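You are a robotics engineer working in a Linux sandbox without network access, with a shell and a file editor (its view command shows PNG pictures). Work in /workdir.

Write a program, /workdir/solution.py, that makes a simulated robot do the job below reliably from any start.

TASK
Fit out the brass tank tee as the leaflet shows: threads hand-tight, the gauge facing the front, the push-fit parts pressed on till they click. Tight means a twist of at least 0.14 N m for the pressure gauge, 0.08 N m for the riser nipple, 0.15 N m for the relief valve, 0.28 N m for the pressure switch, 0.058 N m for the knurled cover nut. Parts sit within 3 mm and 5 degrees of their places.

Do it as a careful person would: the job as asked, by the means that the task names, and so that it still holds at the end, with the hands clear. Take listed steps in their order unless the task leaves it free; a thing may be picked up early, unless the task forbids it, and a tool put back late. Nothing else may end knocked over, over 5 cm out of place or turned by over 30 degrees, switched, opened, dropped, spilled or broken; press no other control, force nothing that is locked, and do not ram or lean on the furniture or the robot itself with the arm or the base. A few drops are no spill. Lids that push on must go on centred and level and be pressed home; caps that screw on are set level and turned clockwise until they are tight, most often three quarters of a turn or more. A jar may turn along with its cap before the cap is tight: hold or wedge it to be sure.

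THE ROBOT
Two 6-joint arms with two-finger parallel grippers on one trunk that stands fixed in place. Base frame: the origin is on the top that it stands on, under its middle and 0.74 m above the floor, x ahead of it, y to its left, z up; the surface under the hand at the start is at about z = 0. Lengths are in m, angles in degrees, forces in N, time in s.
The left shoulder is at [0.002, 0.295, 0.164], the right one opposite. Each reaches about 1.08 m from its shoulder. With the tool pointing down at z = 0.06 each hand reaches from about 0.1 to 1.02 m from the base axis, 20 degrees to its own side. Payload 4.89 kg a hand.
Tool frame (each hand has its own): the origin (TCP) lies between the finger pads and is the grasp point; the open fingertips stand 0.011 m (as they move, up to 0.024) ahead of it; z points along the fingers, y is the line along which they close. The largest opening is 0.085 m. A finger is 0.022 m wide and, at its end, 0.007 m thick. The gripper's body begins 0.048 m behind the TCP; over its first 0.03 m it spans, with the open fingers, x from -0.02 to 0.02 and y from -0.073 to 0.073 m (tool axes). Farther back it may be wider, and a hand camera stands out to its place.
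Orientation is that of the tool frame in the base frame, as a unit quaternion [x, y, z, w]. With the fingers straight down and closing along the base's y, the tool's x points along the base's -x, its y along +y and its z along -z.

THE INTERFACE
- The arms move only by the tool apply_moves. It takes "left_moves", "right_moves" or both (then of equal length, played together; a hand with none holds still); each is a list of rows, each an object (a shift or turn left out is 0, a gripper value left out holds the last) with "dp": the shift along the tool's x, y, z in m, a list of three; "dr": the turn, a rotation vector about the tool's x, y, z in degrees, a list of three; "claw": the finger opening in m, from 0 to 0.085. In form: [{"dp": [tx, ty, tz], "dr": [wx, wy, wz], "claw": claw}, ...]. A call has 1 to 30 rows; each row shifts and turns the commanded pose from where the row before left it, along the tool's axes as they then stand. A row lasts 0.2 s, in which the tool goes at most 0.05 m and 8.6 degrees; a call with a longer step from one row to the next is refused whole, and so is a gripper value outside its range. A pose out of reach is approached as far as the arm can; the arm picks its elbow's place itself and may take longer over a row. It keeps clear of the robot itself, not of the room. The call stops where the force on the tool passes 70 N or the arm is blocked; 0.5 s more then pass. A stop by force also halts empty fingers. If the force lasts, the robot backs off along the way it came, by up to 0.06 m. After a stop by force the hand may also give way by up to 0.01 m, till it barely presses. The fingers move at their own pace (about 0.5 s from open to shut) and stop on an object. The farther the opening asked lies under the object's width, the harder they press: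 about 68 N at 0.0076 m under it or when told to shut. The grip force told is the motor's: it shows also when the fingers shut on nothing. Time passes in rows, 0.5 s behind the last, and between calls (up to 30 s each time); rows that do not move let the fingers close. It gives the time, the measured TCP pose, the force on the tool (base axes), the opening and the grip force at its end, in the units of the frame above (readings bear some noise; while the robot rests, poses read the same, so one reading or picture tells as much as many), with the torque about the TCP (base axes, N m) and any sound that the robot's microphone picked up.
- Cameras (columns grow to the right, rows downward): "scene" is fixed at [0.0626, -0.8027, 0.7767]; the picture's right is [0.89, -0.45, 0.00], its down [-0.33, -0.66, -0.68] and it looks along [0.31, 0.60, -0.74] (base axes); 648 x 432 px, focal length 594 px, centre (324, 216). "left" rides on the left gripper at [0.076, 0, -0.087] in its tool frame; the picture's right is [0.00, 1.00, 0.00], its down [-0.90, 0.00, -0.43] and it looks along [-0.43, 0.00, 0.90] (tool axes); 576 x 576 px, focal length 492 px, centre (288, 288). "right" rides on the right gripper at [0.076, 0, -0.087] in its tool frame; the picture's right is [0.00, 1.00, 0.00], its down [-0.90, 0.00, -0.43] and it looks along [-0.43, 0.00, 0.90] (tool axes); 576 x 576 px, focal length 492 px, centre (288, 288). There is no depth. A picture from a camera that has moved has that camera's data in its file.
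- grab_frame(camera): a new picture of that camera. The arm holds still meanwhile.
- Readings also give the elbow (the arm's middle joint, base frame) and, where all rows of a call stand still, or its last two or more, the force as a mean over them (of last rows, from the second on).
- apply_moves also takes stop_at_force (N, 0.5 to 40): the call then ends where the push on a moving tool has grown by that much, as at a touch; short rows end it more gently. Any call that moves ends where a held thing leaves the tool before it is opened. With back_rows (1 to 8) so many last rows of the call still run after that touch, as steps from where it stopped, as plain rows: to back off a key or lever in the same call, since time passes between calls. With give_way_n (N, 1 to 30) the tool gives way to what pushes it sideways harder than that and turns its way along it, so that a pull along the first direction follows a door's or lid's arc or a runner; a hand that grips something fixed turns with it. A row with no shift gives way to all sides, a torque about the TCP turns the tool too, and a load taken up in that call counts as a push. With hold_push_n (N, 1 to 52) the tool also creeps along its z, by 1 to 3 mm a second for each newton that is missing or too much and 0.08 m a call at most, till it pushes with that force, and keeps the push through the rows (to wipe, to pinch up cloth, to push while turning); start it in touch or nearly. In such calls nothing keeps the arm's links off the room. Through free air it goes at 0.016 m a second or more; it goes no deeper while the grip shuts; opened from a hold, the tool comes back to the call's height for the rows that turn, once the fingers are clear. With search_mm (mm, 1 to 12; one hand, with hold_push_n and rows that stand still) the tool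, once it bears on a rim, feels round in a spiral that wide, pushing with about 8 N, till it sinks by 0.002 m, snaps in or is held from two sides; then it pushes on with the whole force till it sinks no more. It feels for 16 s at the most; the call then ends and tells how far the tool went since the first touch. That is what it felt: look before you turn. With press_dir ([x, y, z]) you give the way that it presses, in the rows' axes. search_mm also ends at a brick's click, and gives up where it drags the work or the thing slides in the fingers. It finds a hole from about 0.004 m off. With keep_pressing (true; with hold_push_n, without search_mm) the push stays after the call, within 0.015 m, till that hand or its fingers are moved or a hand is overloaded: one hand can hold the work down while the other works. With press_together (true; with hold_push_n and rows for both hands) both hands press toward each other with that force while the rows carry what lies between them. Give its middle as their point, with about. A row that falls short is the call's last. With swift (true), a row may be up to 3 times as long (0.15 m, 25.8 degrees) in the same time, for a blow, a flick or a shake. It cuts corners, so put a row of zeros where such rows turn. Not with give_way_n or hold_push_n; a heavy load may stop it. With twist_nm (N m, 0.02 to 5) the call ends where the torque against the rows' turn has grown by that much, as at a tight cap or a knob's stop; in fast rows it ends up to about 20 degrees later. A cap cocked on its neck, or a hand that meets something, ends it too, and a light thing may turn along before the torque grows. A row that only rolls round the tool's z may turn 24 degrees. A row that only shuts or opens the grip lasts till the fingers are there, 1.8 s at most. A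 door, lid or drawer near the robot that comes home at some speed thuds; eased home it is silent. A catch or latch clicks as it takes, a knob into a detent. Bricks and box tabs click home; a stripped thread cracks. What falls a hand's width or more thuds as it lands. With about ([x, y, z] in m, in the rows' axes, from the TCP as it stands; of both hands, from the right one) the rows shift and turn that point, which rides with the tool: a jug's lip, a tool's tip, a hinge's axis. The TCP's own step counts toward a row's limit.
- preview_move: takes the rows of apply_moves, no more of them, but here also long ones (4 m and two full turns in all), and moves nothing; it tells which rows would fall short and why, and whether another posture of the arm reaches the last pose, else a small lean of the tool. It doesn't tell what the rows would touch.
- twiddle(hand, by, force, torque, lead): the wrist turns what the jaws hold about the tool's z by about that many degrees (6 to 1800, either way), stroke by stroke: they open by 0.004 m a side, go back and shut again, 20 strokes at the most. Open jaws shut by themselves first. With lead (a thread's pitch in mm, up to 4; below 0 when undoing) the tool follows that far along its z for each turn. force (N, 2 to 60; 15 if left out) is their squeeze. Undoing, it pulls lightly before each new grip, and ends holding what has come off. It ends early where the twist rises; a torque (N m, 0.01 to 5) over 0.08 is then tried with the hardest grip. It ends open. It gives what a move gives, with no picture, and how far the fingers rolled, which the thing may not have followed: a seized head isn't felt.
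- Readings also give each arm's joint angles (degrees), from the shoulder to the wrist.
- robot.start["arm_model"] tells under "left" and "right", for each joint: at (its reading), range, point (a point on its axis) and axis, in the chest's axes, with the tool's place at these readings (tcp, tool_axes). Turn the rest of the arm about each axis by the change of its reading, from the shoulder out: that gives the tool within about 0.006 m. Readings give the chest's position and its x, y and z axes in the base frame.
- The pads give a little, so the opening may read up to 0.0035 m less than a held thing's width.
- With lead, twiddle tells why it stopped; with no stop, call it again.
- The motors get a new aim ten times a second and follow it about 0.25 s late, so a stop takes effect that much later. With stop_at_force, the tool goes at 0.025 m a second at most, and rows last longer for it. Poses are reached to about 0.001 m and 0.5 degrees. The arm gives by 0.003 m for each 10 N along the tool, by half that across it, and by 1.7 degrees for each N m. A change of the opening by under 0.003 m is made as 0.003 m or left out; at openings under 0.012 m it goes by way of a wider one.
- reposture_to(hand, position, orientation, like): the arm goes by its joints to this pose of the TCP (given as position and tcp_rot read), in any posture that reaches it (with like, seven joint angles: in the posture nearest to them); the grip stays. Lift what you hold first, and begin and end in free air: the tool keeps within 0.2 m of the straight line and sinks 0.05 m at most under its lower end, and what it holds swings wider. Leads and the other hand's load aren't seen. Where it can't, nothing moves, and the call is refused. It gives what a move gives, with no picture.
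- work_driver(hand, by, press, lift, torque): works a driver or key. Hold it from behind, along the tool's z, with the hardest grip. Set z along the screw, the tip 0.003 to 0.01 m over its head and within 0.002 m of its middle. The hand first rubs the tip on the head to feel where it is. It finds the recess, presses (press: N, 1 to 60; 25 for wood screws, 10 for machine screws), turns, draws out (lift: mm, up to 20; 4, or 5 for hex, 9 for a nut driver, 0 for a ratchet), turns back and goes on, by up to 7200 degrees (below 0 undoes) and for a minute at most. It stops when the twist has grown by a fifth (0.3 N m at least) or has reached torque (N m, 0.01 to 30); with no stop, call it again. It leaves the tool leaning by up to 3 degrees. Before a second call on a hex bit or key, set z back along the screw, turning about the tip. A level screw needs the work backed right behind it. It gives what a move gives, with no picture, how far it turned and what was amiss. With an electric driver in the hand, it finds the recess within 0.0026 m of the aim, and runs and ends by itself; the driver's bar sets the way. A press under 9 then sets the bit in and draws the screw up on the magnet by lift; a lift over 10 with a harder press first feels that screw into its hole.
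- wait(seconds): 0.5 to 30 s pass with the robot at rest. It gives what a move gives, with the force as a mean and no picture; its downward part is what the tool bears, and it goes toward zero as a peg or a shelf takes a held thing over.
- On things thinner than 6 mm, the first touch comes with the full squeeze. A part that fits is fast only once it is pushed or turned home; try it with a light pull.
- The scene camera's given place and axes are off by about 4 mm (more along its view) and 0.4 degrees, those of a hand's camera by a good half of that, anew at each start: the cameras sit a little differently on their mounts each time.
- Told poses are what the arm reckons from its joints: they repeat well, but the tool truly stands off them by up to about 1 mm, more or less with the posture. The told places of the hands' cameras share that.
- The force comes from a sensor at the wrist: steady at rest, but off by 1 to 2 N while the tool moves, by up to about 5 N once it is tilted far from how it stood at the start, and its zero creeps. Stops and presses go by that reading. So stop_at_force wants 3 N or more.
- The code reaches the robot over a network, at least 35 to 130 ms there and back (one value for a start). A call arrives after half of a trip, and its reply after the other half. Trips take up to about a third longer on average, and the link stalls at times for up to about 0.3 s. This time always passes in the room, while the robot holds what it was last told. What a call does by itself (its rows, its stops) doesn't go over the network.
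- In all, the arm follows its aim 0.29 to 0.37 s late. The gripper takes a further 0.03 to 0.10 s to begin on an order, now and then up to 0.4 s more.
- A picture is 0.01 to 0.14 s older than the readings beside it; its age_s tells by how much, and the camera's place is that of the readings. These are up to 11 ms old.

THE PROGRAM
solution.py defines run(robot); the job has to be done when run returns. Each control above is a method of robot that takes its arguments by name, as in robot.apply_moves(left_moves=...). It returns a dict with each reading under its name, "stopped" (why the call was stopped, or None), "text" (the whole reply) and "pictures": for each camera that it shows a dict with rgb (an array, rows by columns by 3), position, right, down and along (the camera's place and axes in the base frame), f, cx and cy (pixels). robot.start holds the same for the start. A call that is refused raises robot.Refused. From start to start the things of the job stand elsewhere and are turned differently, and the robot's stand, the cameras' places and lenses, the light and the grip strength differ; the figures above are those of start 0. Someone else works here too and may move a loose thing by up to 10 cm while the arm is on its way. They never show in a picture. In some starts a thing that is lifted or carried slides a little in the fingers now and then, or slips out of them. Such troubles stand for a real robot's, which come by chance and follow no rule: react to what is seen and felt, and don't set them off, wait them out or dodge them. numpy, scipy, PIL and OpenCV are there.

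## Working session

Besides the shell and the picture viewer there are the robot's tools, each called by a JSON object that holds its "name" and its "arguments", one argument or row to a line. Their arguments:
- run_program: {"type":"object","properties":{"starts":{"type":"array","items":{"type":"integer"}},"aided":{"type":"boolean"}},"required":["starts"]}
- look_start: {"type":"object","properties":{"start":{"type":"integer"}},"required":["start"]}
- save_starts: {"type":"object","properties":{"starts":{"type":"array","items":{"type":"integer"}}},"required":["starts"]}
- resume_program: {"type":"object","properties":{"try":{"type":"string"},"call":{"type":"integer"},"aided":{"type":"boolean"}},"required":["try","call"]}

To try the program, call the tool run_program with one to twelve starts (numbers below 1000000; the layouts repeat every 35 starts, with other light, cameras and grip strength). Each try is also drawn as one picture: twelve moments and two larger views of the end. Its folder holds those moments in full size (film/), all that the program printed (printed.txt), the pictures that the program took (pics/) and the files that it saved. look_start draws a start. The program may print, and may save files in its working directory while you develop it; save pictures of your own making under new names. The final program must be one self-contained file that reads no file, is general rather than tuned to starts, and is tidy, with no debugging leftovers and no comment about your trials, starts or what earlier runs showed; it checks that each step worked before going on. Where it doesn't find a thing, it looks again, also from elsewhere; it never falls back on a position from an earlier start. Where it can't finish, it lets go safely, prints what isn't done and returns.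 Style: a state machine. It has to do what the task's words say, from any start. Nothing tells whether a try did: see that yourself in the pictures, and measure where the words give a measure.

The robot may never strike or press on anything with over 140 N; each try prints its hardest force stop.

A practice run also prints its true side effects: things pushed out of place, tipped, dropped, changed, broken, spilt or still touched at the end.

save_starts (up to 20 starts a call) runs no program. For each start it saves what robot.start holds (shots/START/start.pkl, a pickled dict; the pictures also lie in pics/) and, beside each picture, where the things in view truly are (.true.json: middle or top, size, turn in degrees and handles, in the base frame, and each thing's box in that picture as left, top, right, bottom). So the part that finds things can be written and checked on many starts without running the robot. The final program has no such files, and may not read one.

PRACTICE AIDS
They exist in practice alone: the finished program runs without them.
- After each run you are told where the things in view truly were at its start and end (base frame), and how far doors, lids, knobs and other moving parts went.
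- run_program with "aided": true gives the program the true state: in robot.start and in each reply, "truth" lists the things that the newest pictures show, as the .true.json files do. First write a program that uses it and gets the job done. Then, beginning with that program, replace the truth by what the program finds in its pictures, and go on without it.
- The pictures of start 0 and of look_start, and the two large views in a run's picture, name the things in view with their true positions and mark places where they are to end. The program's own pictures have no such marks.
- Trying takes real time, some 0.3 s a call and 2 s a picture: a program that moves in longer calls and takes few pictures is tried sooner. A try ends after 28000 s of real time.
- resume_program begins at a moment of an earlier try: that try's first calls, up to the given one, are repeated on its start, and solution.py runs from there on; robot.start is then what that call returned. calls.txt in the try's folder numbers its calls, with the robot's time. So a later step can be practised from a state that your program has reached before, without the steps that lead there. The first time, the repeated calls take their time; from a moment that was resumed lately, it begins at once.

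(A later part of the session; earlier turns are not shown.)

```bash
cd /workdir; cat src/h_job.py
```

```text
# ---------------------------------------------------------------- the job

PATIENCE = 24      # fresh starts with one part after which the job is given up
HOVER = 0.07       # height over its goal to which a part is brought
ASKEW = 3          # so far from its heading, a part is worth putting right
MOST_ASKEW = 4     # and so far it may stand at the most
ROLL_END = 166     # the wrist turns this far either way
PRESS_OPENING = {'valve': 0.019, 'pipe': 0.011, 'cap': 0.0}


class Job:
    """The state machine. Each state returns the next; a Setback leads to recover."""

    def __init__(self, robot):
        self.cell, self.steps, self.tries = Cell(robot), list(STEPS), Counter()
        self.album = [Picture(hand, robot.start['pictures'][hand.name]) for hand in self.cell.hands]
        self.plan, self.surveyed, self.fitted = None, False, []
        self.tried = []    # hands and tool poses with which the part has been tried
        self.unloaded = 0  # the torque reading with open fingers

    @property
    def step(self):
        return self.steps[0]

    @property
    def thing(self):
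        return self.cell.things[self.step.part]

    @property
    def seat(self):
        return self.cell.things[self.step.base].pose @ shift(*self.step.seat)

    @property
    def hand(self):
        return self.plan.hand

    @property
    def held(self):
        return self.hand.measured @ self.thing.hold

    @property
    def height(self):
        return self.held[2, 3] - self.plan.goal[2, 3]

    @property
    def lag(self):
        """The clockwise turn, from -15 degrees on, that brings the held part round to its heading."""
        return (heading(self.held) - heading(self.plan.goal) + 15) % (self.step.repeat or 360) - 15

    @property
    def give(self):
        """The sideways shift that eases the force on the hand."""
        return 0.00008 * np.clip(self.hand.reading('ft_force')[:2], -10, 10)

    @property
    def askew(self):
        """By how many degrees the part stands turned from its heading."""
        return self.step.repeat and abs(wrap(heading(self.thing.pose) - heading(self.seat), self.step.repeat))

    def run(self):
        state = self.look_around
        while state:
            try:
                state = state()
            except Setback as setback:
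                print(f'{self.step.title}: {setback}')
                self.tries[self.step.part] += 1
                state = self.recover if self.tries[self.step.part] < PATIENCE + 6 else self.finish

    # ------------------------------------------------------------ states

    def look_around(self):
        for hand in self.cell.hands:
            hand.grip(0.085)
            hand.unfold()
            hand.park()
        survey(self.cell, self.album)
        self.surveyed = True
        for thing in sorted(self.cell.things.values(), key=lambda thing: -thing.shape.size):
            if thing.pose is None:
                with suppress(Setback):
                    locate(self.cell, thing, usual_rests(self.cell, thing), album=self.album, distances=[0.52])
        return self.find

    def find(self):
        self.plan, thing = None, self.thing
        if self.tries[self.step.part] >= PATIENCE:
            return self.finish
        if self.step in self.fitted:
            return self.inspect
        fell_on = thing.fell is not None and np.linalg.norm(thing.fell[:2] - self.seat[:2, 3]) < 0.03
        likely = [shift(z=0.004) @ self.seat @ turn(Z, yaw) for yaw in range(0, self.step.repeat or 1, 20) if fell_on]
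        if not thing.sure and not locate(self.cell, thing, usual_rests(self.cell, thing), likely=likely):
            self.tries[self.step.part] += 5
            thing.fell = self.cell.things['tee'].pose[:3, 3] + self.cell.dice.normal(size=3) * [0.1, 0.3, 0]
            raise Setback('it was not found')
        if not self.cell.jolted:
            return self.choose_grip
        self.steps[:0] = [step for step in self.fitted if step.repeat and all(other.base != step.part for other in self.fitted)]
        self.cell.jolted = False
        return self.find

    def inspect(self):
        """See whether a fitted part has been knocked round; if so, take hold of it again."""
        self.see_heading(self.front_view())
        if self.askew > ASKEW:
            self.plan = next(fitting_plans(self.cell, self.step, self.seat), None)
            if self.plan and self.tries[self.step.part] < 3:
                return self.pick
        if self.askew > MOST_ASKEW:
            print(f'{self.step.title}: it has been knocked round, and is left so')
            self.fitted.remove(self.step)
        return self.go_on

    def choose_grip(self):
        """Take the part so that it can be fitted; failing that, so that it can first be moved to a free spot."""
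        for plan in chain(fitting_plans(self.cell, self.step, self.seat), moving_plans(self.cell, self.step), shoving_plans(self.cell, self.step)):
            errors = [deviation(pose, self.thing.pose @ plan.grip) for hand, pose in self.tried if hand is plan.hand]
            shifts, turns = np.linalg.norm(np.reshape(errors, (-1, 2, 3)), axis=2).T
            if ((shifts > 0.006) | (turns > 25)).all() and not (plan.width and (shifts < 0.04).sum() >= 3):
                self.plan = plan
                return self.pick if plan.width else self.shove
        self.thing.sure, self.tried = False, []
        raise Setback('no grip reaches it')

    def pick(self):
        hand, thing, plan = self.hand, self.thing, self.plan
        planned = thing.pose @ plan.grip
        self.tried.append((hand, planned))
        hand.grip(plan.opening)
        hand.travel(planned @ shift(z=-APPROACH), [planned])
        for _ in range(2):
            track(self.cell, thing, hand)
            error = deviation(planned, thing.pose @ plan.grip)
            if np.linalg.norm(error[:3]) > 0.006 or np.linalg.norm(error[3:]) > 10:
                raise Setback('it has moved')
            stopped = hand.line(thing.pose @ plan.grip, 0.005, stop_at_force=8)
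            short = deviation(hand.pose, thing.pose @ plan.grip)[:3]
            if stopped and np.linalg.norm(short) > 0.007:
                thing.sure = False
                raise Setback(f'the fingers did not get round it: {stopped}')
            if stopped:
                break
        self.take(shift(z=short[2]) @ inverse(plan.grip), plan.width)
        if self.lift(12):
            return self.carry
        if not plan.final or np.linalg.norm(thing.pose[:3, 3] - plan.goal[:3, 3]) > 0.01:
            raise Setback('it is stuck')
        return self.tighten if self.step.joint == 'thread' else self.swivel

    def shove(self):
        hand, thing, start = self.hand, self.thing, self.thing.pose @ self.plan.grip
        self.tried.append((hand, start))
        hand.park()
        hand.grip(0)
        hand.travel(start @ shift(z=-APPROACH), [start, self.plan.goal @ self.plan.grip])
        thing.sure = False
        if hand.line(start, 0.005, stop_at_force=6) or hand.line(self.plan.goal @ self.plan.grip, 0.005, stop_at_force=8):
            raise Setback('the fingers met something')
        thing.pose, thing.fell = self.plan.goal, self.plan.goal[:3, 3]
        hand.withdraw()
        hand.grip(0.085)
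        self.tries[self.step.part] += 1
        return self.find

    def carry(self):
        """Bring the part over its goal, and see how it sits in the fingers."""
        hand, thing, shape = self.hand, self.thing, self.thing.shape
        tool = self.plan.goal @ inverse(thing.hold)
        hand.travel(shift(z=HOVER) @ tool, [shift(z=up) @ tool @ turn(Z, roll) for up, roll in product((0, HOVER), range(0, 360, 45))])
        picture, others = Picture(hand), self.cell.scenery()
        pose = fit_in_hand(shape, thing.hold, picture, others)
        if self.plan.final and self.step.jaws == DODECAGON:  # it can roll from flat to flat
            pose = fit_heading(shape, pose, picture, others, ROLLED, 30)
        if self.plan.final and not picture.confirms(shape, pose, others):
            raise Setback('it does not sit right in the fingers')
        thing.hold = inverse(hand.measured) @ pose
        hand.line(shift(z=0.05) @ self.plan.goal @ inverse(thing.hold), 0.01)
        if not self.plan.final:
            return self.set_down
        return self.start_thread if self.step.joint == 'thread' else self.slide_on

    def set_down(self):
        self.lower()
        if self.height > 0.006:
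            self.push(5, True)
        self.let_go(self.plan.goal)
        self.hand.withdraw()
        track(self.cell, self.thing, self.hand)
        self.tries[self.step.part] += 1
        return self.find

    def slide_on(self):
        """Lower the part over what takes it, and feel round for the way on if it bears on the rim."""
        self.hand.clicked = False
        self.lower()
        if self.height > (0.012 if self.step.joint == 'push' else 0.003):
            self.push(15 if self.step.joint == 'push' else 8, True)
        if self.height > 0.012:
            raise Setback('it does not go on')
        if self.step.repeat and abs(self.lag) > 1:
            self.turn_part(self.lag, 1.5, 0.4)
        return self.press if self.step.joint == 'push' else self.release

    def start_thread(self):
        """Press the part into the mouth of its thread, give it a first twist and try it with a pull; search if it comes free."""
        hand, step = self.hand, self.step
        entry = shift(z=0.028) @ self.plan.goal @ inverse(self.thing.hold)
        for search in (False, True):
            hand.line(entry, 0.015)
            self.push(8, search)
            if self.height < 0.02 and not self.turn_part(14, 2, 0.3) and not self.lift(18, 0.005):
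                self.thing.hold = inverse(hand.pose) @ shift(z=step.turns * step.pitch - self.height) @ self.held
                self.thing.pose = self.held
                return self.tighten
        raise Setback('its thread did not catch')

    def tighten(self):
        """Turn stroke by stroke, slowly wherever the thread may end; from a stop on, by degrees till the twist stays up."""
        hand, step, foot, creeping = self.hand, self.step, self.held[:2, 3], 0
        if step not in self.fitted:
            self.regrip(foot, 1)
        for _ in range(120):
            if hand.joints[5] > ROLL_END - 4:
                self.regrip(foot, 1)
            if creeping:
                self.turn_part(3 if step.part == 'nut' else 0.6, 3, 1.0)
                creeping -= 1
            else:
                lag = self.lag + (step.repeat or 360) * (self.lag < -10)
                degrees, stride = (360, 5) if step.part == 'nut' else (lag + 13, 1.2) if lag < 27 else (lag - 22, 8)
                creeping = 20 * bool(self.turn_part(min(ROLL_END - hand.joints[5], degrees), stride, 0.7 * step.twist))
                foot = foot + self.give
            if hand.reading('moment')[2] - self.unloaded > step.twist * (1.5 if step.repeat and self.lag > 1 else 1):
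                return self.unscrew if step.repeat and abs(self.lag) > ASKEW and step not in self.fitted else self.release
        raise Setback('it did not come tight')

    def unscrew(self):
        """Take out a part that has come tight facing the wrong way, so that it can be started anew."""
        foot = self.held[:2, 3]
        for _ in range(2 * self.step.turns + 3):
            self.regrip(foot, -1)
            self.turn_part(-ROLL_END - self.hand.joints[5], 3, 2 * self.step.twist)
            foot = foot + self.give
            if self.lift(12):
                self.tries[self.step.part] += 1
                return self.carry if self.tries[self.step.part] < PATIENCE else self.recover
        raise Setback('it does not come out again')

    def press(self):
        """Let go and push on the part's top with the fingertips till it clicks."""
        hand, goal, opening = self.hand, self.plan.goal, PRESS_OPENING[self.step.part]
        top = self.thing.shape.corners[:, 2].max()
        tool = shift(*self.held[:2, 3], goal[2, 3]) @ grasp(top + fingertip(opening), heading(hand.pose))
        self.let_go(goal)
        hand.line(shift(z=0.014) @ tool)
        hand.grip(opening)
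        hand.line(shift(z=-0.006) @ tool, 0.002, stop_at_force=4)
        for force in (25, 38, 50, 52):
            if not hand.clicked:
                hand.follow([hand.pose] * 8, hold_push_n=force)
        hand.line(shift(z=0.02) @ tool)
        if not hand.clicked:
            raise Setback('it did not click')
        return self.release

    def swivel(self):
        """Bring a part that is on round to its heading; if it won't turn, pull it off to put it on anew."""
        stuck = self.askew and self.turn_part(wrap(self.lag), 1.5, 0.6)
        if stuck and self.askew > ASKEW and self.step not in self.fitted and self.lift(40):
            return self.carry
        return self.release

    def release(self):
        self.let_go(self.plan.goal)
        self.hand.line(shift(z=0.075) @ self.hand.pose, 0.02)
        return self.check

    def check(self):
        thing, foot = self.thing, self.plan.goal[:3, 3]
        picture = track(self.cell, thing, self.hand)
        if self.step.repeat:
            self.see_heading(self.step.part == 'valve' and self.front_view() or picture)
        if np.linalg.norm(thing.pose[:3, 3] - foot) > 0.004:
            raise Setback('it does not sit in its place')
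        thing.pose = shift(*foot) @ turn(Z, heading(thing.pose))
        if self.askew > MOST_ASKEW and self.tries[self.step.part] < PATIENCE / 2:
            raise Setback('it faces the wrong way')
        self.fitted += [self.step] * (self.step not in self.fitted)
        return self.go_on

    def go_on(self):
        self.tries[self.steps.pop(0).part], self.tried = 0, []
        return self.find if self.steps else self.finish

    def recover(self):
        """Leave a held part where it is fast; else, by turns, try again with it or take it back. Then draw the hand away."""
        tries = self.tries[self.step.part]
        if self.plan and self.hand.load:
            self.cell.bad_spots.append(self.plan.goal[:3, 3])
            if self.hand.pose[2, 3] < self.plan.goal[2, 3] + self.step.hold + 0.06 and not self.lift(20):
                self.let_go(self.held)
            else:
                if tries % 2 == 0 or tries >= PATIENCE:
                    self.plan.goal, self.plan.final = self.thing.pose, False
                return self.carry
        if self.plan:
            self.hand.grip(max(self.plan.opening, self.hand.opening + 0.012 * (self.hand.reading('grasp_force') > 5)))
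            if min(np.linalg.norm((self.hand.pose - place)[:3, 3]) for place in (self.thing.pose, self.plan.goal)) < 0.15:
                self.hand.withdraw()
        if self.surveyed:
            return self.find
        return self.look_around if tries < 3 else self.finish

    def finish(self):
        for hand in self.cell.hands:
            with suppress(Setback):
                if hand.load:
                    hand.line(shift(z=-hand.pose[2, 3]) @ hand.pose, 0.005, stop_at_force=4)
                    self.let_go(self.held)
                    hand.withdraw()
                hand.park()
        missing = [step.title for step in STEPS if step not in self.fitted]
        print('Not done: ' + ', '.join(missing) if missing else 'All parts are fitted.')

    # ------------------------------------------------------------ what the states do with the hand

    def front_view(self):
        return look(self.cell, self.thing.skin, 0.22, self.cell.scenery(self.thing), yaws=range(-60, 61, 30))

    def see_heading(self, picture):
        thing, others = self.thing, self.cell.scenery(self.thing)
        if picture and thing.shape.labelled:
            thing.pose = fit_label(thing.shape, fit(thing.shape, thing.pose, [picture], others, SEATED, 0.003), picture, others)
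        elif picture:
            thing.pose = fit_heading(thing.shape, thing.pose, picture, others, SEATED, self.step.repeat // 2)

    def take(self, hold, width):
        self.unloaded = self.hand.reading('moment')[2]
        self.hand.grip(0)
        if abs(self.hand.opening - width) > 0.004:
            self.thing.sure = False
            raise Setback('the fingers did not get it')
        self.thing.hold, self.hand.load = hold, self.thing

    def let_go(self, pose):
        self.thing.pose, self.thing.hold, self.hand.load = pose, None, None
        self.hand.grip(opened(self.plan.width))

    def lift(self, force, further=0.06):
        """Raise the held part, gently at first. Returns False if it holds fast against that force."""
        if self.hand.line(shift(z=0.009 + 0.0006 * force) @ self.hand.pose, 0.002, stop_at_force=force):
            return False
        self.hand.line(shift(z=further) @ self.hand.pose, 0.02)
        return True

    def lower(self):
        """Feel the held part down onto its goal."""
        tool = self.plan.goal @ inverse(self.thing.hold)
        stopped = self.hand.line(shift(z=-0.012) @ tool, 0.0025, stop_at_force=4) or 'it met nothing'
        if 'force' not in stopped:
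            raise Setback(f'it did not come down on its place: {stopped}')

    def push(self, force, search):
        """Press the held part straight down, with or without feeling round for the way in."""
        options = {'hold_push_n': force, 'press_dir': (-self.hand.pose[2, :3]).tolist(), **({'search_mm': 4} if search else {})}
        self.hand.follow([self.hand.pose] * (3 if search else 16), **options)

    def turn_part(self, degrees, stride, twist):
        """Turn the held part clockwise along its thread, till the torque has grown by twist. Returns why it was stopped, or None."""
        axis, tool = self.hand.pose @ self.thing.hold, inverse(self.thing.hold)
        angles = np.linspace(0, degrees, int(np.ceil(abs(degrees) / stride)) + 1)[1:]
        poses = [axis @ shift(z=-self.step.pitch * angle / 360) @ turn(Z, -angle) @ tool for angle in angles]
        return self.hand.follow(poses, twist_nm=max(twist, 0.1))

    def regrip(self, foot, sense):
        """Open, roll the wrist back against the sense of turning to where the part can be held again, and shut on its axis."""
        hand, step = self.hand, self.step
        rise = np.clip((hand.pose @ self.thing.hold - self.plan.goal)[2, 3], 0, step.turns * step.pitch)
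        part = shift(*foot, self.plan.goal[2, 3] + rise) @ turn(Z, heading(self.held))
        yaw = min(step.jaws or range(0, 360, 2), key=lambda yaw: abs(wrap(heading(part) + yaw - heading(hand.pose))))
        back = sense * hand.joints[5] + ROLL_END
        back = sense * (back - back % (360 // len(step.jaws) if step.jaws else 1))
        lift = 0.032 * (step.part == 'switch')
        self.thing.pose, self.thing.hold, hand.load = part, None, None
        hand.grip(0.07 if step.jaws == FLATS else step.width + 0.014)
        hand.line(shift(z=lift) @ part @ grasp(step.hold, yaw))
        hand.follow([hand.pose @ turn(Z, -angle) for angle in np.linspace(0, back, int(abs(back) / 20) + 2)[1:]])
        hand.line(part @ grasp(step.hold, yaw + back))
        self.take(inverse(grasp(step.hold, yaw + back)), step.width)


def run(robot):
    Job(robot).run()
```

```bash
cd /workdir; cat src/d_motion.py src/f_plan.py
```

```text
# ---------------------------------------------------------------- moving

# Kept clear at all times: the bench top, the walls, the shelf, the post, the scene camera and the arms' feet.
ROOM = [
    block('wood', 4000, 4000, (-100, 0)), block('wood', (750, 1500), 4000, 4000), block('wood', 4000, (780, 1500), 4000),
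    block('wood', (590, 1500), 4000, (545, 1500)), drum('dark', 110, (0, 90), at=(-10, 0, 0)), block('dark', (-100, 74), 56, (88, 110)),
    *Shape([drum('dark', 46, (0, 750))]).placed(shift(0.01, 0, 0.1) @ turn(Y, -14)), block('dark', (0, 120), (-870, -740), (710, 840)),
    *(drum('dark', 152, (0, 45), at=(60, y, 0)) for y in (-420, 420))]
# Kept clear until the leaflet and the racks have been found.
UNSEEN = {'leaflet': block('grey', (370, 900), 1100, (0, 280)), 'left rack': block('wood', (200, 600), (0, 350), (0, 112)),
          'right rack': block('wood', (200, 600), (-600, -250), (0, 120))}
PARKING = np.array([(pan, lean, slope - lean, slope, 0, roll) for roll, slope, lean, pan in product(
    (0, 110, -110), (85, 60, 35), (-20, -40, 8), (35, 50, 20, 70, 5, 95, 125, -15, 150, -35))], float)
APPROACH = 0.085  # the straight run of a hand to and from a part
ARMS_GAP, SHOULDER_GAP, LINK_GAP, TRAVEL_GAP, CLOSE_GAP = 0.028, 0.018, 0.008, 0.014, 0.0015


@dataclass(eq=False)
class Thing:
    """Something on the bench."""
    name: str
    shape: Shape
    pose: np.ndarray = None  # where it was last known to stand; kept clear till it is found elsewhere
    sure: bool = False       # whether it is known to be there still
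    hold: np.ndarray = None  # its pose in the tool frame while it is held
    fell: np.ndarray = None  # where it left the fingers; it may then lie any way up
    seen: object = None      # the picture in which it was found

    @property
    def skin(self):
        return apply(self.pose, self.shape.skin(self.shape.size / 8)[0])


class Hand:
    """One arm with its gripper and camera. It keeps track of the commanded pose."""

    def __init__(self, cell, name):
        self.cell, self.name = cell, name
        self.arm = Arm(cell.robot.start['arm_model'][name], np.array(cell.robot.start['chest position']))
        self.pose = self.measured
        self.load = None
        self.mount = np.eye(4)  # how its camera truly sits, against how it is told to
        self.clicked = False

    def reading(self, key):
        return self.cell.reply[f'{self.name}_{key}']

    @property
    def measured(self):
        pose = shift(*self.reading('position'))
        pose[:3, :3] = Rotation.from_quat(self.reading('tcp_rot')).as_matrix()
        return pose

    @property
    def joints(self):
        return self.arm.joints(self.reading('joint angles'))

    @property
    def opening(self):
        return min(self.reading('grip_width'), 0.085)

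    @property
    def other(self):
        return next(hand for hand in self.cell.hands if hand is not self)

    def balls(self, joints, opening=None, hold=None):
        """Centres and radii of the balls of links, gripper and load, in this order."""
        tool = gripper_balls(self.opening if opening is None else opening)
        if hold is not None:
            shape, pose = hold
            points = apply(pose, shape.skin(0.012)[0])
            tool = np.r_[tool, np.c_[points, np.full(len(points), 0.003)]]
        poses, links = self.arm.forward(joints)
        carried = tool[:, :3] @ poses[:, :3, :3].transpose(0, 2, 1) + poses[:, None, :3, 3]
        return np.concatenate([links, carried], axis=1), np.r_[self.arm.radii, tool[:, 3]]

    def room(self, joints, gap, opening=None, hold=None, without=(), alone=False, arms_gap=ARMS_GAP):
        """Spare clearance beyond the shoulder at each row of joints. With alone, the other arm is taken to make way."""
        joints = np.atleast_2d(joints)
        if len(joints) > 32:
            return np.concatenate([self.room(rows, gap, opening, hold, without, alone, arms_gap) for rows in np.array_split(joints, 2)])
        spare = np.full(len(joints), -1.0)
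        valid = ~np.isnan(joints).any(1)
        if not valid.any():
            return spare
        centres, radii = self.balls(joints[valid], opening, hold)
        link = np.r_[self.arm.link, np.full(len(radii) - len(self.arm.link), 8)]
        padded = radii + np.where(link < 8, LINK_GAP, gap)
        moving, outer, inner = link > 0, link >= 5, link <= 2
        # From other things the forearm needs a wider berth, also beyond the wrist.
        berth = np.r_[(padded + 0.024 * (link == 4))[link > 1], 0.05]
        overhang = np.einsum('k,nkj->nj', [-0.23, 1.23], centres[:, link == 4][:, [0, -1]])
        things = self.cell.obstacles(*without).distances(np.concatenate([centres[:, link > 1], overhang[:, None]], axis=1).reshape(-1, 3))
        gaps = [things.min(0).reshape(len(centres), -1) - berth, self.arm.reach(joints[valid, None]) - 0.11]
        others, other_radii = self.other.balls(self.other.joints)
        count = (self.other.arm.link == 0).sum() if alone else len(other_radii)
        pairs = [(moving, radii + arms_gap, others[:, :count], other_radii[:count]), (outer, padded + 0.012, centres[:, inner], radii[inner]),
                 (link == 8, padded + 0.01, centres[:, link == 4], radii[link == 4])]
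        for mine, my_radii, theirs, their_radii in pairs:
            apart = np.linalg.norm(centres[:, mine, None] - theirs[:, None], axis=3)
            gaps.append((apart - their_radii).min(2) - my_radii[mine])
        spare[valid] = np.concatenate(gaps, axis=1).min(1)
        return spare

    def can_pan(self, joints):
        """Whether the shoulder housing clears everything on the way round to these joints."""
        links = self.arm.forward(np.linspace(self.joints, joints, 30))[1][:, self.arm.link == 1]
        spare = self.cell.obstacles().distances(links.reshape(-1, 3)).min(0).reshape(30, -1).min(1)
        return spare.min() >= min(Arm.LINKS[1][0] + SHOULDER_GAP, spare[0] - 0.001)

    def send(self, rows, **options):
        reply = self.cell.call('apply_moves', **{f'{self.name}_moves': rows}, **options)
        stopped = reply['stopped'] or ''
        self.clicked |= 'heard: snap' in reply['text']
        self.cell.jolted |= not options and ('blocked' in stopped or 'passed its limit' in stopped)
        if self.load and ('left the tool' in stopped or self.opening < 0.004):
            thing, self.load, self.pose = self.load, None, self.measured
            thing.sure, thing.hold, thing.fell = False, None, self.pose[:3, 3]
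            self.cell.jolted |= self.cell.over_tee(thing.fell)
            raise Setback(f'the {thing.name} slipped out of the fingers')
        return reply['stopped']

    def follow(self, poses, **options):
        """Run through poses, one a row. Returns why it was stopped, or None."""
        for first in range(0, len(poses), 28):
            rows = []
            for pose in poses[first:first + 28]:
                step = inverse(self.pose) @ pose
                rows.append({'dp': step[:3, 3].tolist(), 'dr': rotation_vector(step).tolist()})
                self.pose = pose
            stopped = self.send(rows + [{}] * (not options), **options)
            error = deviation(self.pose, self.measured)
            astray = np.linalg.norm(error[:3]) > 0.003 or np.linalg.norm(error[3:]) > 1.5
            if astray and 'out of reach' in self.cell.reply['text']:
                stopped = stopped or 'out of reach'
            if stopped or 'hold_push_n' in options:
                self.pose = self.measured
            elif not options:
                self.pose = self.pose @ nudge(error * (1.0 if astray else 0.3))
            if stopped:
                return stopped
        return None

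    def line(self, pose, stride=0.03, sweep=6.0, **options):
        return self.follow(between(self.pose, pose, stride, sweep), **options)

    def grip(self, opening):
        self.send([{'claw': float(np.clip(opening, 0, 0.085))}])

    def swing(self, *stations):
        """Rows of joints through the stations, spaced to suit the rows of a move."""
        path = []
        for start, end in zip(stations, stations[1:]):
            if np.abs(end - start).max() < 0.2:
                continue
            poses = self.arm.forward(np.linspace(start, end, 13))[0]
            stride = np.linalg.norm(np.diff(poses[:, :3, 3], axis=0), axis=1).max()
            sweep = Rotation.from_matrix(poses[:-1, :3, :3].transpose(0, 2, 1) @ poses[1:, :3, :3]).magnitude().max()
            count = int(12 * max(stride / 0.035, np.degrees(sweep) / 7.5)) + 1
            path.append(np.linspace(start, end, count + 1)[1:])
        return path

    def raised(self, joints, height):
        pose = self.arm.forward(joints)[0][0]
        lifted = self.arm.solve(shift(z=max(0.0, height - pose[2, 3])) @ pose)[0]
        return joints if np.isnan(lifted).any() else lifted

    def route(self, goal, **leeway):
        """Legs of a free way to the goal joints: direct, over the top, or where detours grown from both ends meet."""
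        ends, hold = np.array([self.joints, goal]), self.load and (self.load.shape, self.load.hold)
        at_ends = self.room(ends, TRAVEL_GAP, hold=hold, **leeway) - 0.001
        if at_ends[1] < -0.03 or not self.can_pan(goal):
            return None

        def free(*stations):
            path = np.concatenate([stations[:1], *self.swing(*stations)])
            least = np.minimum(0, (at_ends + 0.0005 * np.abs(path[:, None] - ends).max(2)).min(1))
            return (self.room(path, TRAVEL_GAP, hold=hold, **leeway) >= least).all() and all(map(self.can_pan, stations))

        trees, dice = [[[end]] for end in ends], self.cell.dice
        for height in (0.0, 0.2, 0.28, 0.36, 0.44):
            out, back = ([end, self.raised(end, height)] for end in ends)
            if free(*out, *back[::-1]):
                return self.swing(*out, *back[::-1])
            for tree, branch in zip(trees, (out, back)):
                tree += [branch] * bool(free(*branch))
        for side in (0, 1) * 150:
            branch = trees[side][dice.integers(len(trees[side]))]
            step = dice.normal(size=6) * [20, 15, 18, 12, 8, 30]
            branch = [*branch, np.clip(branch[-1] + step + np.eye(6)[3] * step[1:3].sum(), *JOINT_RANGE)]
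            if free(*branch[-2:]):
                trees[side].append(branch)
                meeting = min(trees[1 - side], key=lambda other: np.linalg.norm((other[-1] - branch[-1])[:3]))
                if free(branch[-1], meeting[-1]):
                    return self.swing(*(meeting + branch[::-1] if side else branch + meeting[::-1]))
        return None

    @property
    def parking(self):
        places = PARKING * [-self.arm.side, 1, 1, 1, 1, 1]
        return places[self.room(places, TRAVEL_GAP) > 0]

    def unfold(self):
        """Bring an arm that stands in another posture into the elbow-up one."""
        for joints in islice(filter(self.can_pan, self.parking), 30):
            if self.arm.reach(self.joints) > 0.06 and self.joints[2] > 3 and abs(self.joints[4]) < 88:
                return
            pose = self.arm.forward(joints)[0][0]
            with suppress(Setback):
                self.cell.call('reposture_to', hand=self.name, position=pose[:3, 3].tolist(), like=self.arm.reading(joints).tolist(),
                               orientation=Rotation.from_matrix(pose[:3, :3]).as_quat().tolist())
                self.pose = self.measured

    def park(self, places=None):
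        for goal in islice(filter(self.can_pan, self.parking if places is None else places), 8):
            legs = self.route(goal)
            if legs is not None:
                return self.run(legs)

    def make_way(self, spots, radii):
        """Park this arm clear of the balls that the other one needs."""
        def spare(joints):
            centres, own = self.balls(joints)
            apart, nearest = KDTree(spots).query(centres, 6)
            return ((apart - radii[nearest]).min(2) - own)[:, (self.arm.link == 0).sum():].min(1)

        now = spare(self.joints)[0]
        if now < 0.05:
            places = self.parking
            gains = np.minimum(spare(places), 0.08) - now - np.linspace(0.002, 0.012, len(places))
            self.park(places[np.argsort(-gains)[:(gains > 0).sum()]])

    def run(self, legs):
        for leg in legs:
            poses = self.arm.forward(leg)[0]
            stopped = self.follow(np.r_[between(self.pose, poses[0], 0.045, 8.0), poses[1:]])
            if not stopped and np.linalg.norm(self.pose[:3, 3] - poses[-1, :3, 3]) > 0.003:
                stopped = self.line(poses[-1])
            if stopped:
                self.unfold()
                raise Setback(f'the {self.name} arm did not get there: {stopped}')

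    def travel(self, pose, then=(), sight=np.empty((0, 3))):
        """Go to a pose through free air, once the other arm is clear of it, of the poses in then and of a line of sight."""
        joints = self.arm.solve(np.array([pose, *then]))
        if np.isnan(joints[0]).any():
            raise Setback(f'out of reach of the {self.name} arm')
        for arms_gap in (ARMS_GAP, ARMS_GAP / 2):
            legs = self.route(joints[0], alone=True)
            if legs is None:
                break
            centres, radii = self.balls(np.concatenate([joints[~np.isnan(joints[:, 0])], *(leg[::2] for leg in legs)]))
            self.other.make_way(np.r_[centres.reshape(-1, 3), sight], np.r_[np.tile(radii, len(centres)), np.zeros(len(sight))])
            crowded = self.room(joints, -1, arms_gap=arms_gap) < np.minimum(self.room(joints, -1, alone=True), 0)
            legs = None if crowded.any() else self.route(joints[0], arms_gap=arms_gap)
            if legs is not None:
                return self.run(legs)
            self.park()
        raise Setback(f'no free way for the {self.name} arm')

    def withdraw(self):
        """Draw the hand back along its fingers, as far as the arm reaches."""
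        poses = between(self.pose, self.pose @ shift(z=-APPROACH), 0.015, 1)
        self.follow(poses[~np.isnan(self.arm.solve(poses)[:, 0])])


class Cell:
    """The robot, its latest readings and what is known of the bench."""

    def __init__(self, robot):
        self.robot, self.reply = robot, robot.start
        self.dice = np.random.default_rng(0)
        self.things = {name: Thing(name, shape) for name, shape in SHAPES.items()}
        self.hands = [Hand(self, 'left'), Hand(self, 'right')]
        self.jolted = False  # whether something may have knocked the fitted parts
        self.bad_spots = []  # where a part could not be set down

    def call(self, tool, **arguments):
        try:
            self.reply = {**self.reply, **getattr(self.robot, tool)(**arguments)}
        except self.robot.Refused as refusal:
            raise Setback(f'{tool} was refused: {refusal}') from None
        return self.reply

    def scenery(self, *without):
        """All that is known to stand on the bench."""
        known = [t for t in self.things.values() if t.pose is not None and t.hold is None and t not in without]
        return Shape(ROOM + [solid for thing in known for solid in thing.shape.placed(thing.pose)])

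    def over_tee(self, point):
        return (np.abs(apply(inverse(self.things['tee'].pose), point)[:2]) < (0.15, 0.27)).all()

    def obstacles(self, *without):
        unseen = [solid for name, solid in UNSEEN.items() if self.things[name].pose is None]
        return Shape(self.scenery(*without).solids + unseen)


# ---------------------------------------------------------------- choosing grips and places

ROOMY, SNUG = 0.018, 0.008  # how much wider than a part the fingers open, as a rule and in a tight spot
LAST_BIT = shift(z=0.003)  # a part that is set down may settle by this much, where the fingertips meet the bench first


@dataclass
class Plan:
    """Which hand takes a part how, and where to: its seat if final, else a free spot. With no width, shut fingers shove it."""
    hand: Hand
    grip: np.ndarray
    width: float
    goal: np.ndarray
    final: bool
    opening: float = 0.0  # of the fingers on their way to it


def grasp(height, yaw, lean=0.0, back=0.0):
    """A tool pose in a part's frame: aimed at its axis at a height, leaning about the closing line."""
    return shift(z=height) @ turn(Z, yaw) @ turn(Y, lean) @ DOWN @ shift(z=-back)


def opened(width, margin=ROOMY):
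    return width and min(0.085, width + margin)


def enfolds(shape, handle, grip):
    """Whether the open fingers pass round a part, and meet it nowhere but at the handle as they shut."""
    apart = np.array([abs(solid.pose[2, 3] - handle.height) > np.abs(solid.pose[2, :3]) @ solid.half > 0.0005 for solid in shape.solids])
    wide, shut = (shape.distances(apply(tool, balls[:, :3])) - balls[:, 3]
                  for tool, balls in ((grip, gripper_balls(opened(handle.width))), (shift(z=-0.004) @ grip, gripper_balls(handle.width + 0.004))))
    knuckles = shape.distances(apply(shift(z=-0.002) @ grip, knuckle_line(handle.width))).min()
    return wide.min() > 0.001 and (shut[apart] > 0).all() and knuckles > 0.006


def clear_approach(hand, pose, width, thing, margin=ROOMY):
    """Whether the open hand can come along its fingers to pose, shut to a width there and leave upward."""
    poses = np.array([pose, pose @ shift(z=-0.03), shift(z=0.05) @ pose, pose @ shift(z=-APPROACH), shift(z=APPROACH) @ pose])
    joints = hand.arm.solve(poses)
    if np.isnan(joints).any() or np.ptp(joints, axis=0).max() > 60:
        return False
    return (all(hand.room(rows, CLOSE_GAP, opening, None, [thing], alone=True).min() >= 0
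                for rows, opening in ((joints, opened(width, margin)), (joints[0], width))) and hand.can_pan(joints[0]))


def way_in(hand, grip, width, thing):
    """The opening with which a hand gets round a part as it stands; 0 if it does not."""
    return next((opened(width, margin) for margin in (ROOMY, SNUG) if clear_approach(hand, thing.pose @ grip, width, thing, margin)), 0)


def strain(hand, poses):
    """How awkward poses are for an arm: folded, stretched, leaning, rolled near its limit, or close to the other's column."""
    joints = hand.arm.solve(poses).T
    crowding = np.maximum(0, 0.4 - np.linalg.norm(poses[:, :2, 3] - hand.other.arm.foot[:2], axis=1))
    return ((joints[2] - 105) / 35) ** 2 + (joints[5] / 140) ** 4 + (joints[4] / 40) ** 2 + 20 * crowding


def fitting_plans(cell, step, seat):
    """Grips from above that serve both to pick the upright part and to fit it, best first."""
    thing, handle, found = cell.things[step.part], step.handles[0], []
    for lean in range(-30, 31, 10) if thing.pose[2, 2] > 0.97 else ():
        yaws = np.array(step.jaws or np.arange(0, 360, 15) - heading(thing.pose))
        back = step.hold - handle.height + 0.008 * abs(np.sin(np.radians(lean)))
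        grips = np.array([grasp(handle.height, yaw, lean, back) for yaw in yaws])
        for hand in cell.hands if lean == 0 or enfolds(thing.shape, handle, grips[0]) else ():
            spare = hand.room(hand.arm.solve(shift(z=0.012) @ thing.pose @ grips), 0, opened(step.width, SNUG), None, [thing], alone=True)
            for spin in range(0, 360, step.repeat or 45):
                goal = seat @ turn(Z, spin)
                costs = strain(hand, thing.pose @ grips) + 2 * strain(hand, goal @ grips) + abs(lean) / 3 - 200 * np.minimum(spare, 0.017)
                costs += 5 * (step.joint == 'thread') * (hand.arm.solve(goal @ grips)[:, 5] > 140)
                costs += 4 * thing.shape.sided * (np.abs(wrap(yaws)) > 80)  # its side is then hidden from the camera
                found += [(costs[k], Plan(hand, grips[k], step.width, goal, True), yaws[k]) for k in np.flatnonzero((spare > 0) & (costs < 99))]
    for _, plan, yaw in sorted(found, key=lambda option: option[0]):
        over, plan.opening = shift(z=0.012) @ plan.goal, way_in(plan.hand, plan.grip, step.width, thing)
        if plan.opening and all(clear_approach(plan.hand, over @ grip, step.width, thing) for grip in (plan.grip, grasp(step.hold, yaw))):
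            yield plan


def free_spots(cell, thing):
    """Bare places on the bench that an arm reaches with ease, first those that are roomy, near and far from its edges."""
    spots = apply(cell.things['tee'].pose, list(product(np.arange(-0.2, 0.31, 0.05), np.arange(-0.55, 0.56, 0.05), [0.0])))
    space = cell.obstacles(thing).distances(spots + 0.03 * Z)[1:].min(0)
    radius = np.min([np.linalg.norm(spots - hand.arm.foot * [1, 1, 0], axis=1) for hand in cell.hands], axis=0)
    inland = np.abs(apply(inverse(cell.things['tee'].pose), spots)[:, None, :2] - BENCH).min((1, 2))
    worth = np.minimum(space, 0.14) + 0.3 * np.minimum(inland, 0.27) - 0.1 * np.linalg.norm(spots - thing.pose[:3, 3], axis=1)
    worth -= 0.1 * sum(np.linalg.norm(spots - spot, axis=1) < 0.12 for spot in cell.bad_spots)
    return [spots[k] for k in np.argsort(-worth) if space[k] > 0.085 and 0.3 < radius[k] < 0.6]


def bench_grips(shape, step, rest, next_rest):
    """Grips that point down and clear both the bench and the part in two of its rests: (grip, width), best first."""
    up, found = np.array([rest[2], (LAST_BIT @ next_rest)[2]]), []
    x, y, z, _ = up[int(abs(up[0, 2]) > 0.9)]
    level = np.degrees(np.arctan2(y, x)) + np.array([0, 180]) if abs(z) < 0.9 else range(0, 360, 20)
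    for rank, handle in enumerate(step.handles):
        balls = np.r_[gripper_balls(opened(handle.width)), gripper_balls(handle.width)]
        for yaw, lean in product(level if handle.jaws in ((), DODECAGON) else handle.jaws, range(-180, 180, 10)):
            slopes = up[:, :3] @ handle.grip(yaw, lean)[:3, 1:3]
            if slopes[:, 1].max() > -0.4 or np.abs(slopes[:, 0]).max() > 0.6:
                continue
            for back in np.arange(0.002, 0.027, 0.001):
                grip = handle.grip(yaw, lean, back)
                over_bench = apply(grip, balls[:, :3]) @ up[:, :3].T + up[:, 3] - balls[:, 3:]
                if over_bench.min() > CLOSE_GAP + 0.0003 and enfolds(shape, handle, grip):
                    found.append((np.arccos(-slopes[:, 1].clip(-1)) ** 2 @ [2, 1] + 0.3 * rank + 20 * back, grip, handle.width))
                    break
    return [option[1:] for option in sorted(found, key=lambda option: option[0])]


def moving_plans(cell, step):
    """Grips that bring a part to a free spot: upright if that can be, else on the way to upright, else as it lies."""
    thing, spots = cell.things[step.part], free_spots(cell, cell.things[step.part])[:30]
    upright, *others = sorted(thing.shape.rests, key=lambda rest: -rest[2, 2])
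    direct = bench_grips(thing.shape, step, thing.pose, upright)
    halfway = [rest for rest in others if not direct and bench_grips(thing.shape, step, rest, upright)]
    for rest in [upright, *halfway, shift(*-thing.pose[:2, 3]) @ thing.pose]:
        centred = shift(*-apply(rest, thing.shape.middle)[:2]) @ rest
        places = np.array([shift(*spot) @ turn(Z, spin) @ centred for spot in spots for spin in range(0, 360, 30)]).reshape(-1, 4, 4)
        # A part that is left lying has to be within reach of the grip that stands it up.
        sequels = [] if rest is upright else [grip for grip, _ in bench_grips(thing.shape, step, rest, upright)[:2]]
        picks = [(rank / 8 + strain(hand, np.array([thing.pose @ grip]))[0], hand, grip, width)
                 for rank, (grip, width) in enumerate(bench_grips(thing.shape, step, thing.pose, rest)) for hand in cell.hands]
        for _, hand, grip, width in sorted((pick for pick in picks if pick[0] < 99), key=lambda pick: pick[0]):
            opening = way_in(hand, grip, width, thing)
            if not opening:
                continue
            costs = strain(hand, places @ grip) + np.arange(len(places)) / 120 + cell.dice.random(len(places))
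            costs += 3 * np.linalg.norm((places - thing.pose)[:, :3, 3], axis=1)
            for place in places[np.argsort(costs)[:min(60, np.isfinite(costs).sum())]]:
                onward = (clear_approach(either, place @ sequel, width, thing) for either, sequel in product(cell.hands, sequels))
                if clear_approach(hand, LAST_BIT @ place @ grip, width, thing) and (not sequels or any(onward)):
                    yield Plan(hand, grip, width, place, False, opening)
                    break


def shoving_plans(cell, step):
    """Strokes that slide a part out of a tight spot, to where it has more room and is easier to reach."""
    thing = cell.things[step.part]
    grips = bench_grips(thing.shape, step, thing.pose, thing.pose)
    others, skin = cell.obstacles(thing), thing.skin
    middle, (bottom, top), found = skin.mean(0) * [1, 1, 0], np.percentile(skin[:, 2], (0, 100)), []
    tools = np.array([grasp(0.65 * bottom + 0.35 * top, yaw, lean, fingertip(0)) for yaw in range(0, 360, 15) for lean in range(-45, 46, 15)])
    swept = np.concatenate([gripper_balls(0) - [0, 0, back, 0] for back in (0, 0.02, 0.04)])
    centres = np.array([apply(tool, swept[:, :3]) for tool in tools])
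    for way, length in product(RING[::2] * [1, 1, 0], (0.05, 0.1)):
        space = [others.distances(skin + 0.002 * Z + share * length * way)[1:].min() for share in np.linspace(0, 1, 6)]
        if min(space) < min(space[0] - 0.001, 0.005) or not on_bench(cell, middle[None] + (length + 0.05) * way)[0]:
            continue
        ahead = np.where(centres[..., 2] - swept[:, 3] < top, centres @ way + swept[:, 3], 0).max(1)
        stroke, starts = shift(*length * way), tools.copy()
        starts[:, :3, 3] += middle - np.outer(((middle - skin) @ way).max() + ahead + 0.003, way)
        ease = np.nanmin([30, *(strain(hand, (stroke @ shift(*middle) @ grasp(0.04, 0))[None])[0] for hand in cell.hands)])
        ease += 8 * (not any(clear_approach(hand, stroke @ thing.pose @ grip, width, thing, SNUG)
                             for hand, (grip, width) in product(cell.hands, grips[::len(grips) // 7 + 1])))
        for hand in cell.hands:
            costs = strain(hand, starts) + 2 * ease + 200 * (ahead - min(space[-1], 0.05)) - 5 * starts[:, 2, 2] ** 2
            clear = hand.room(hand.arm.solve(starts), CLOSE_GAP, 0, None, [thing], alone=True) >= 0
            found += [(costs[k], hand, starts[k], stroke) for k in np.flatnonzero(clear)]
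    for _, hand, start, stroke in sorted(found, key=lambda option: option[0]):
        if all(clear_approach(hand, pose, 0, thing) for pose in (start, *between(start, stroke @ start, 0.025, 1))):
            yield Plan(hand, inverse(thing.pose) @ start, 0, stroke @ thing.pose, False)
```

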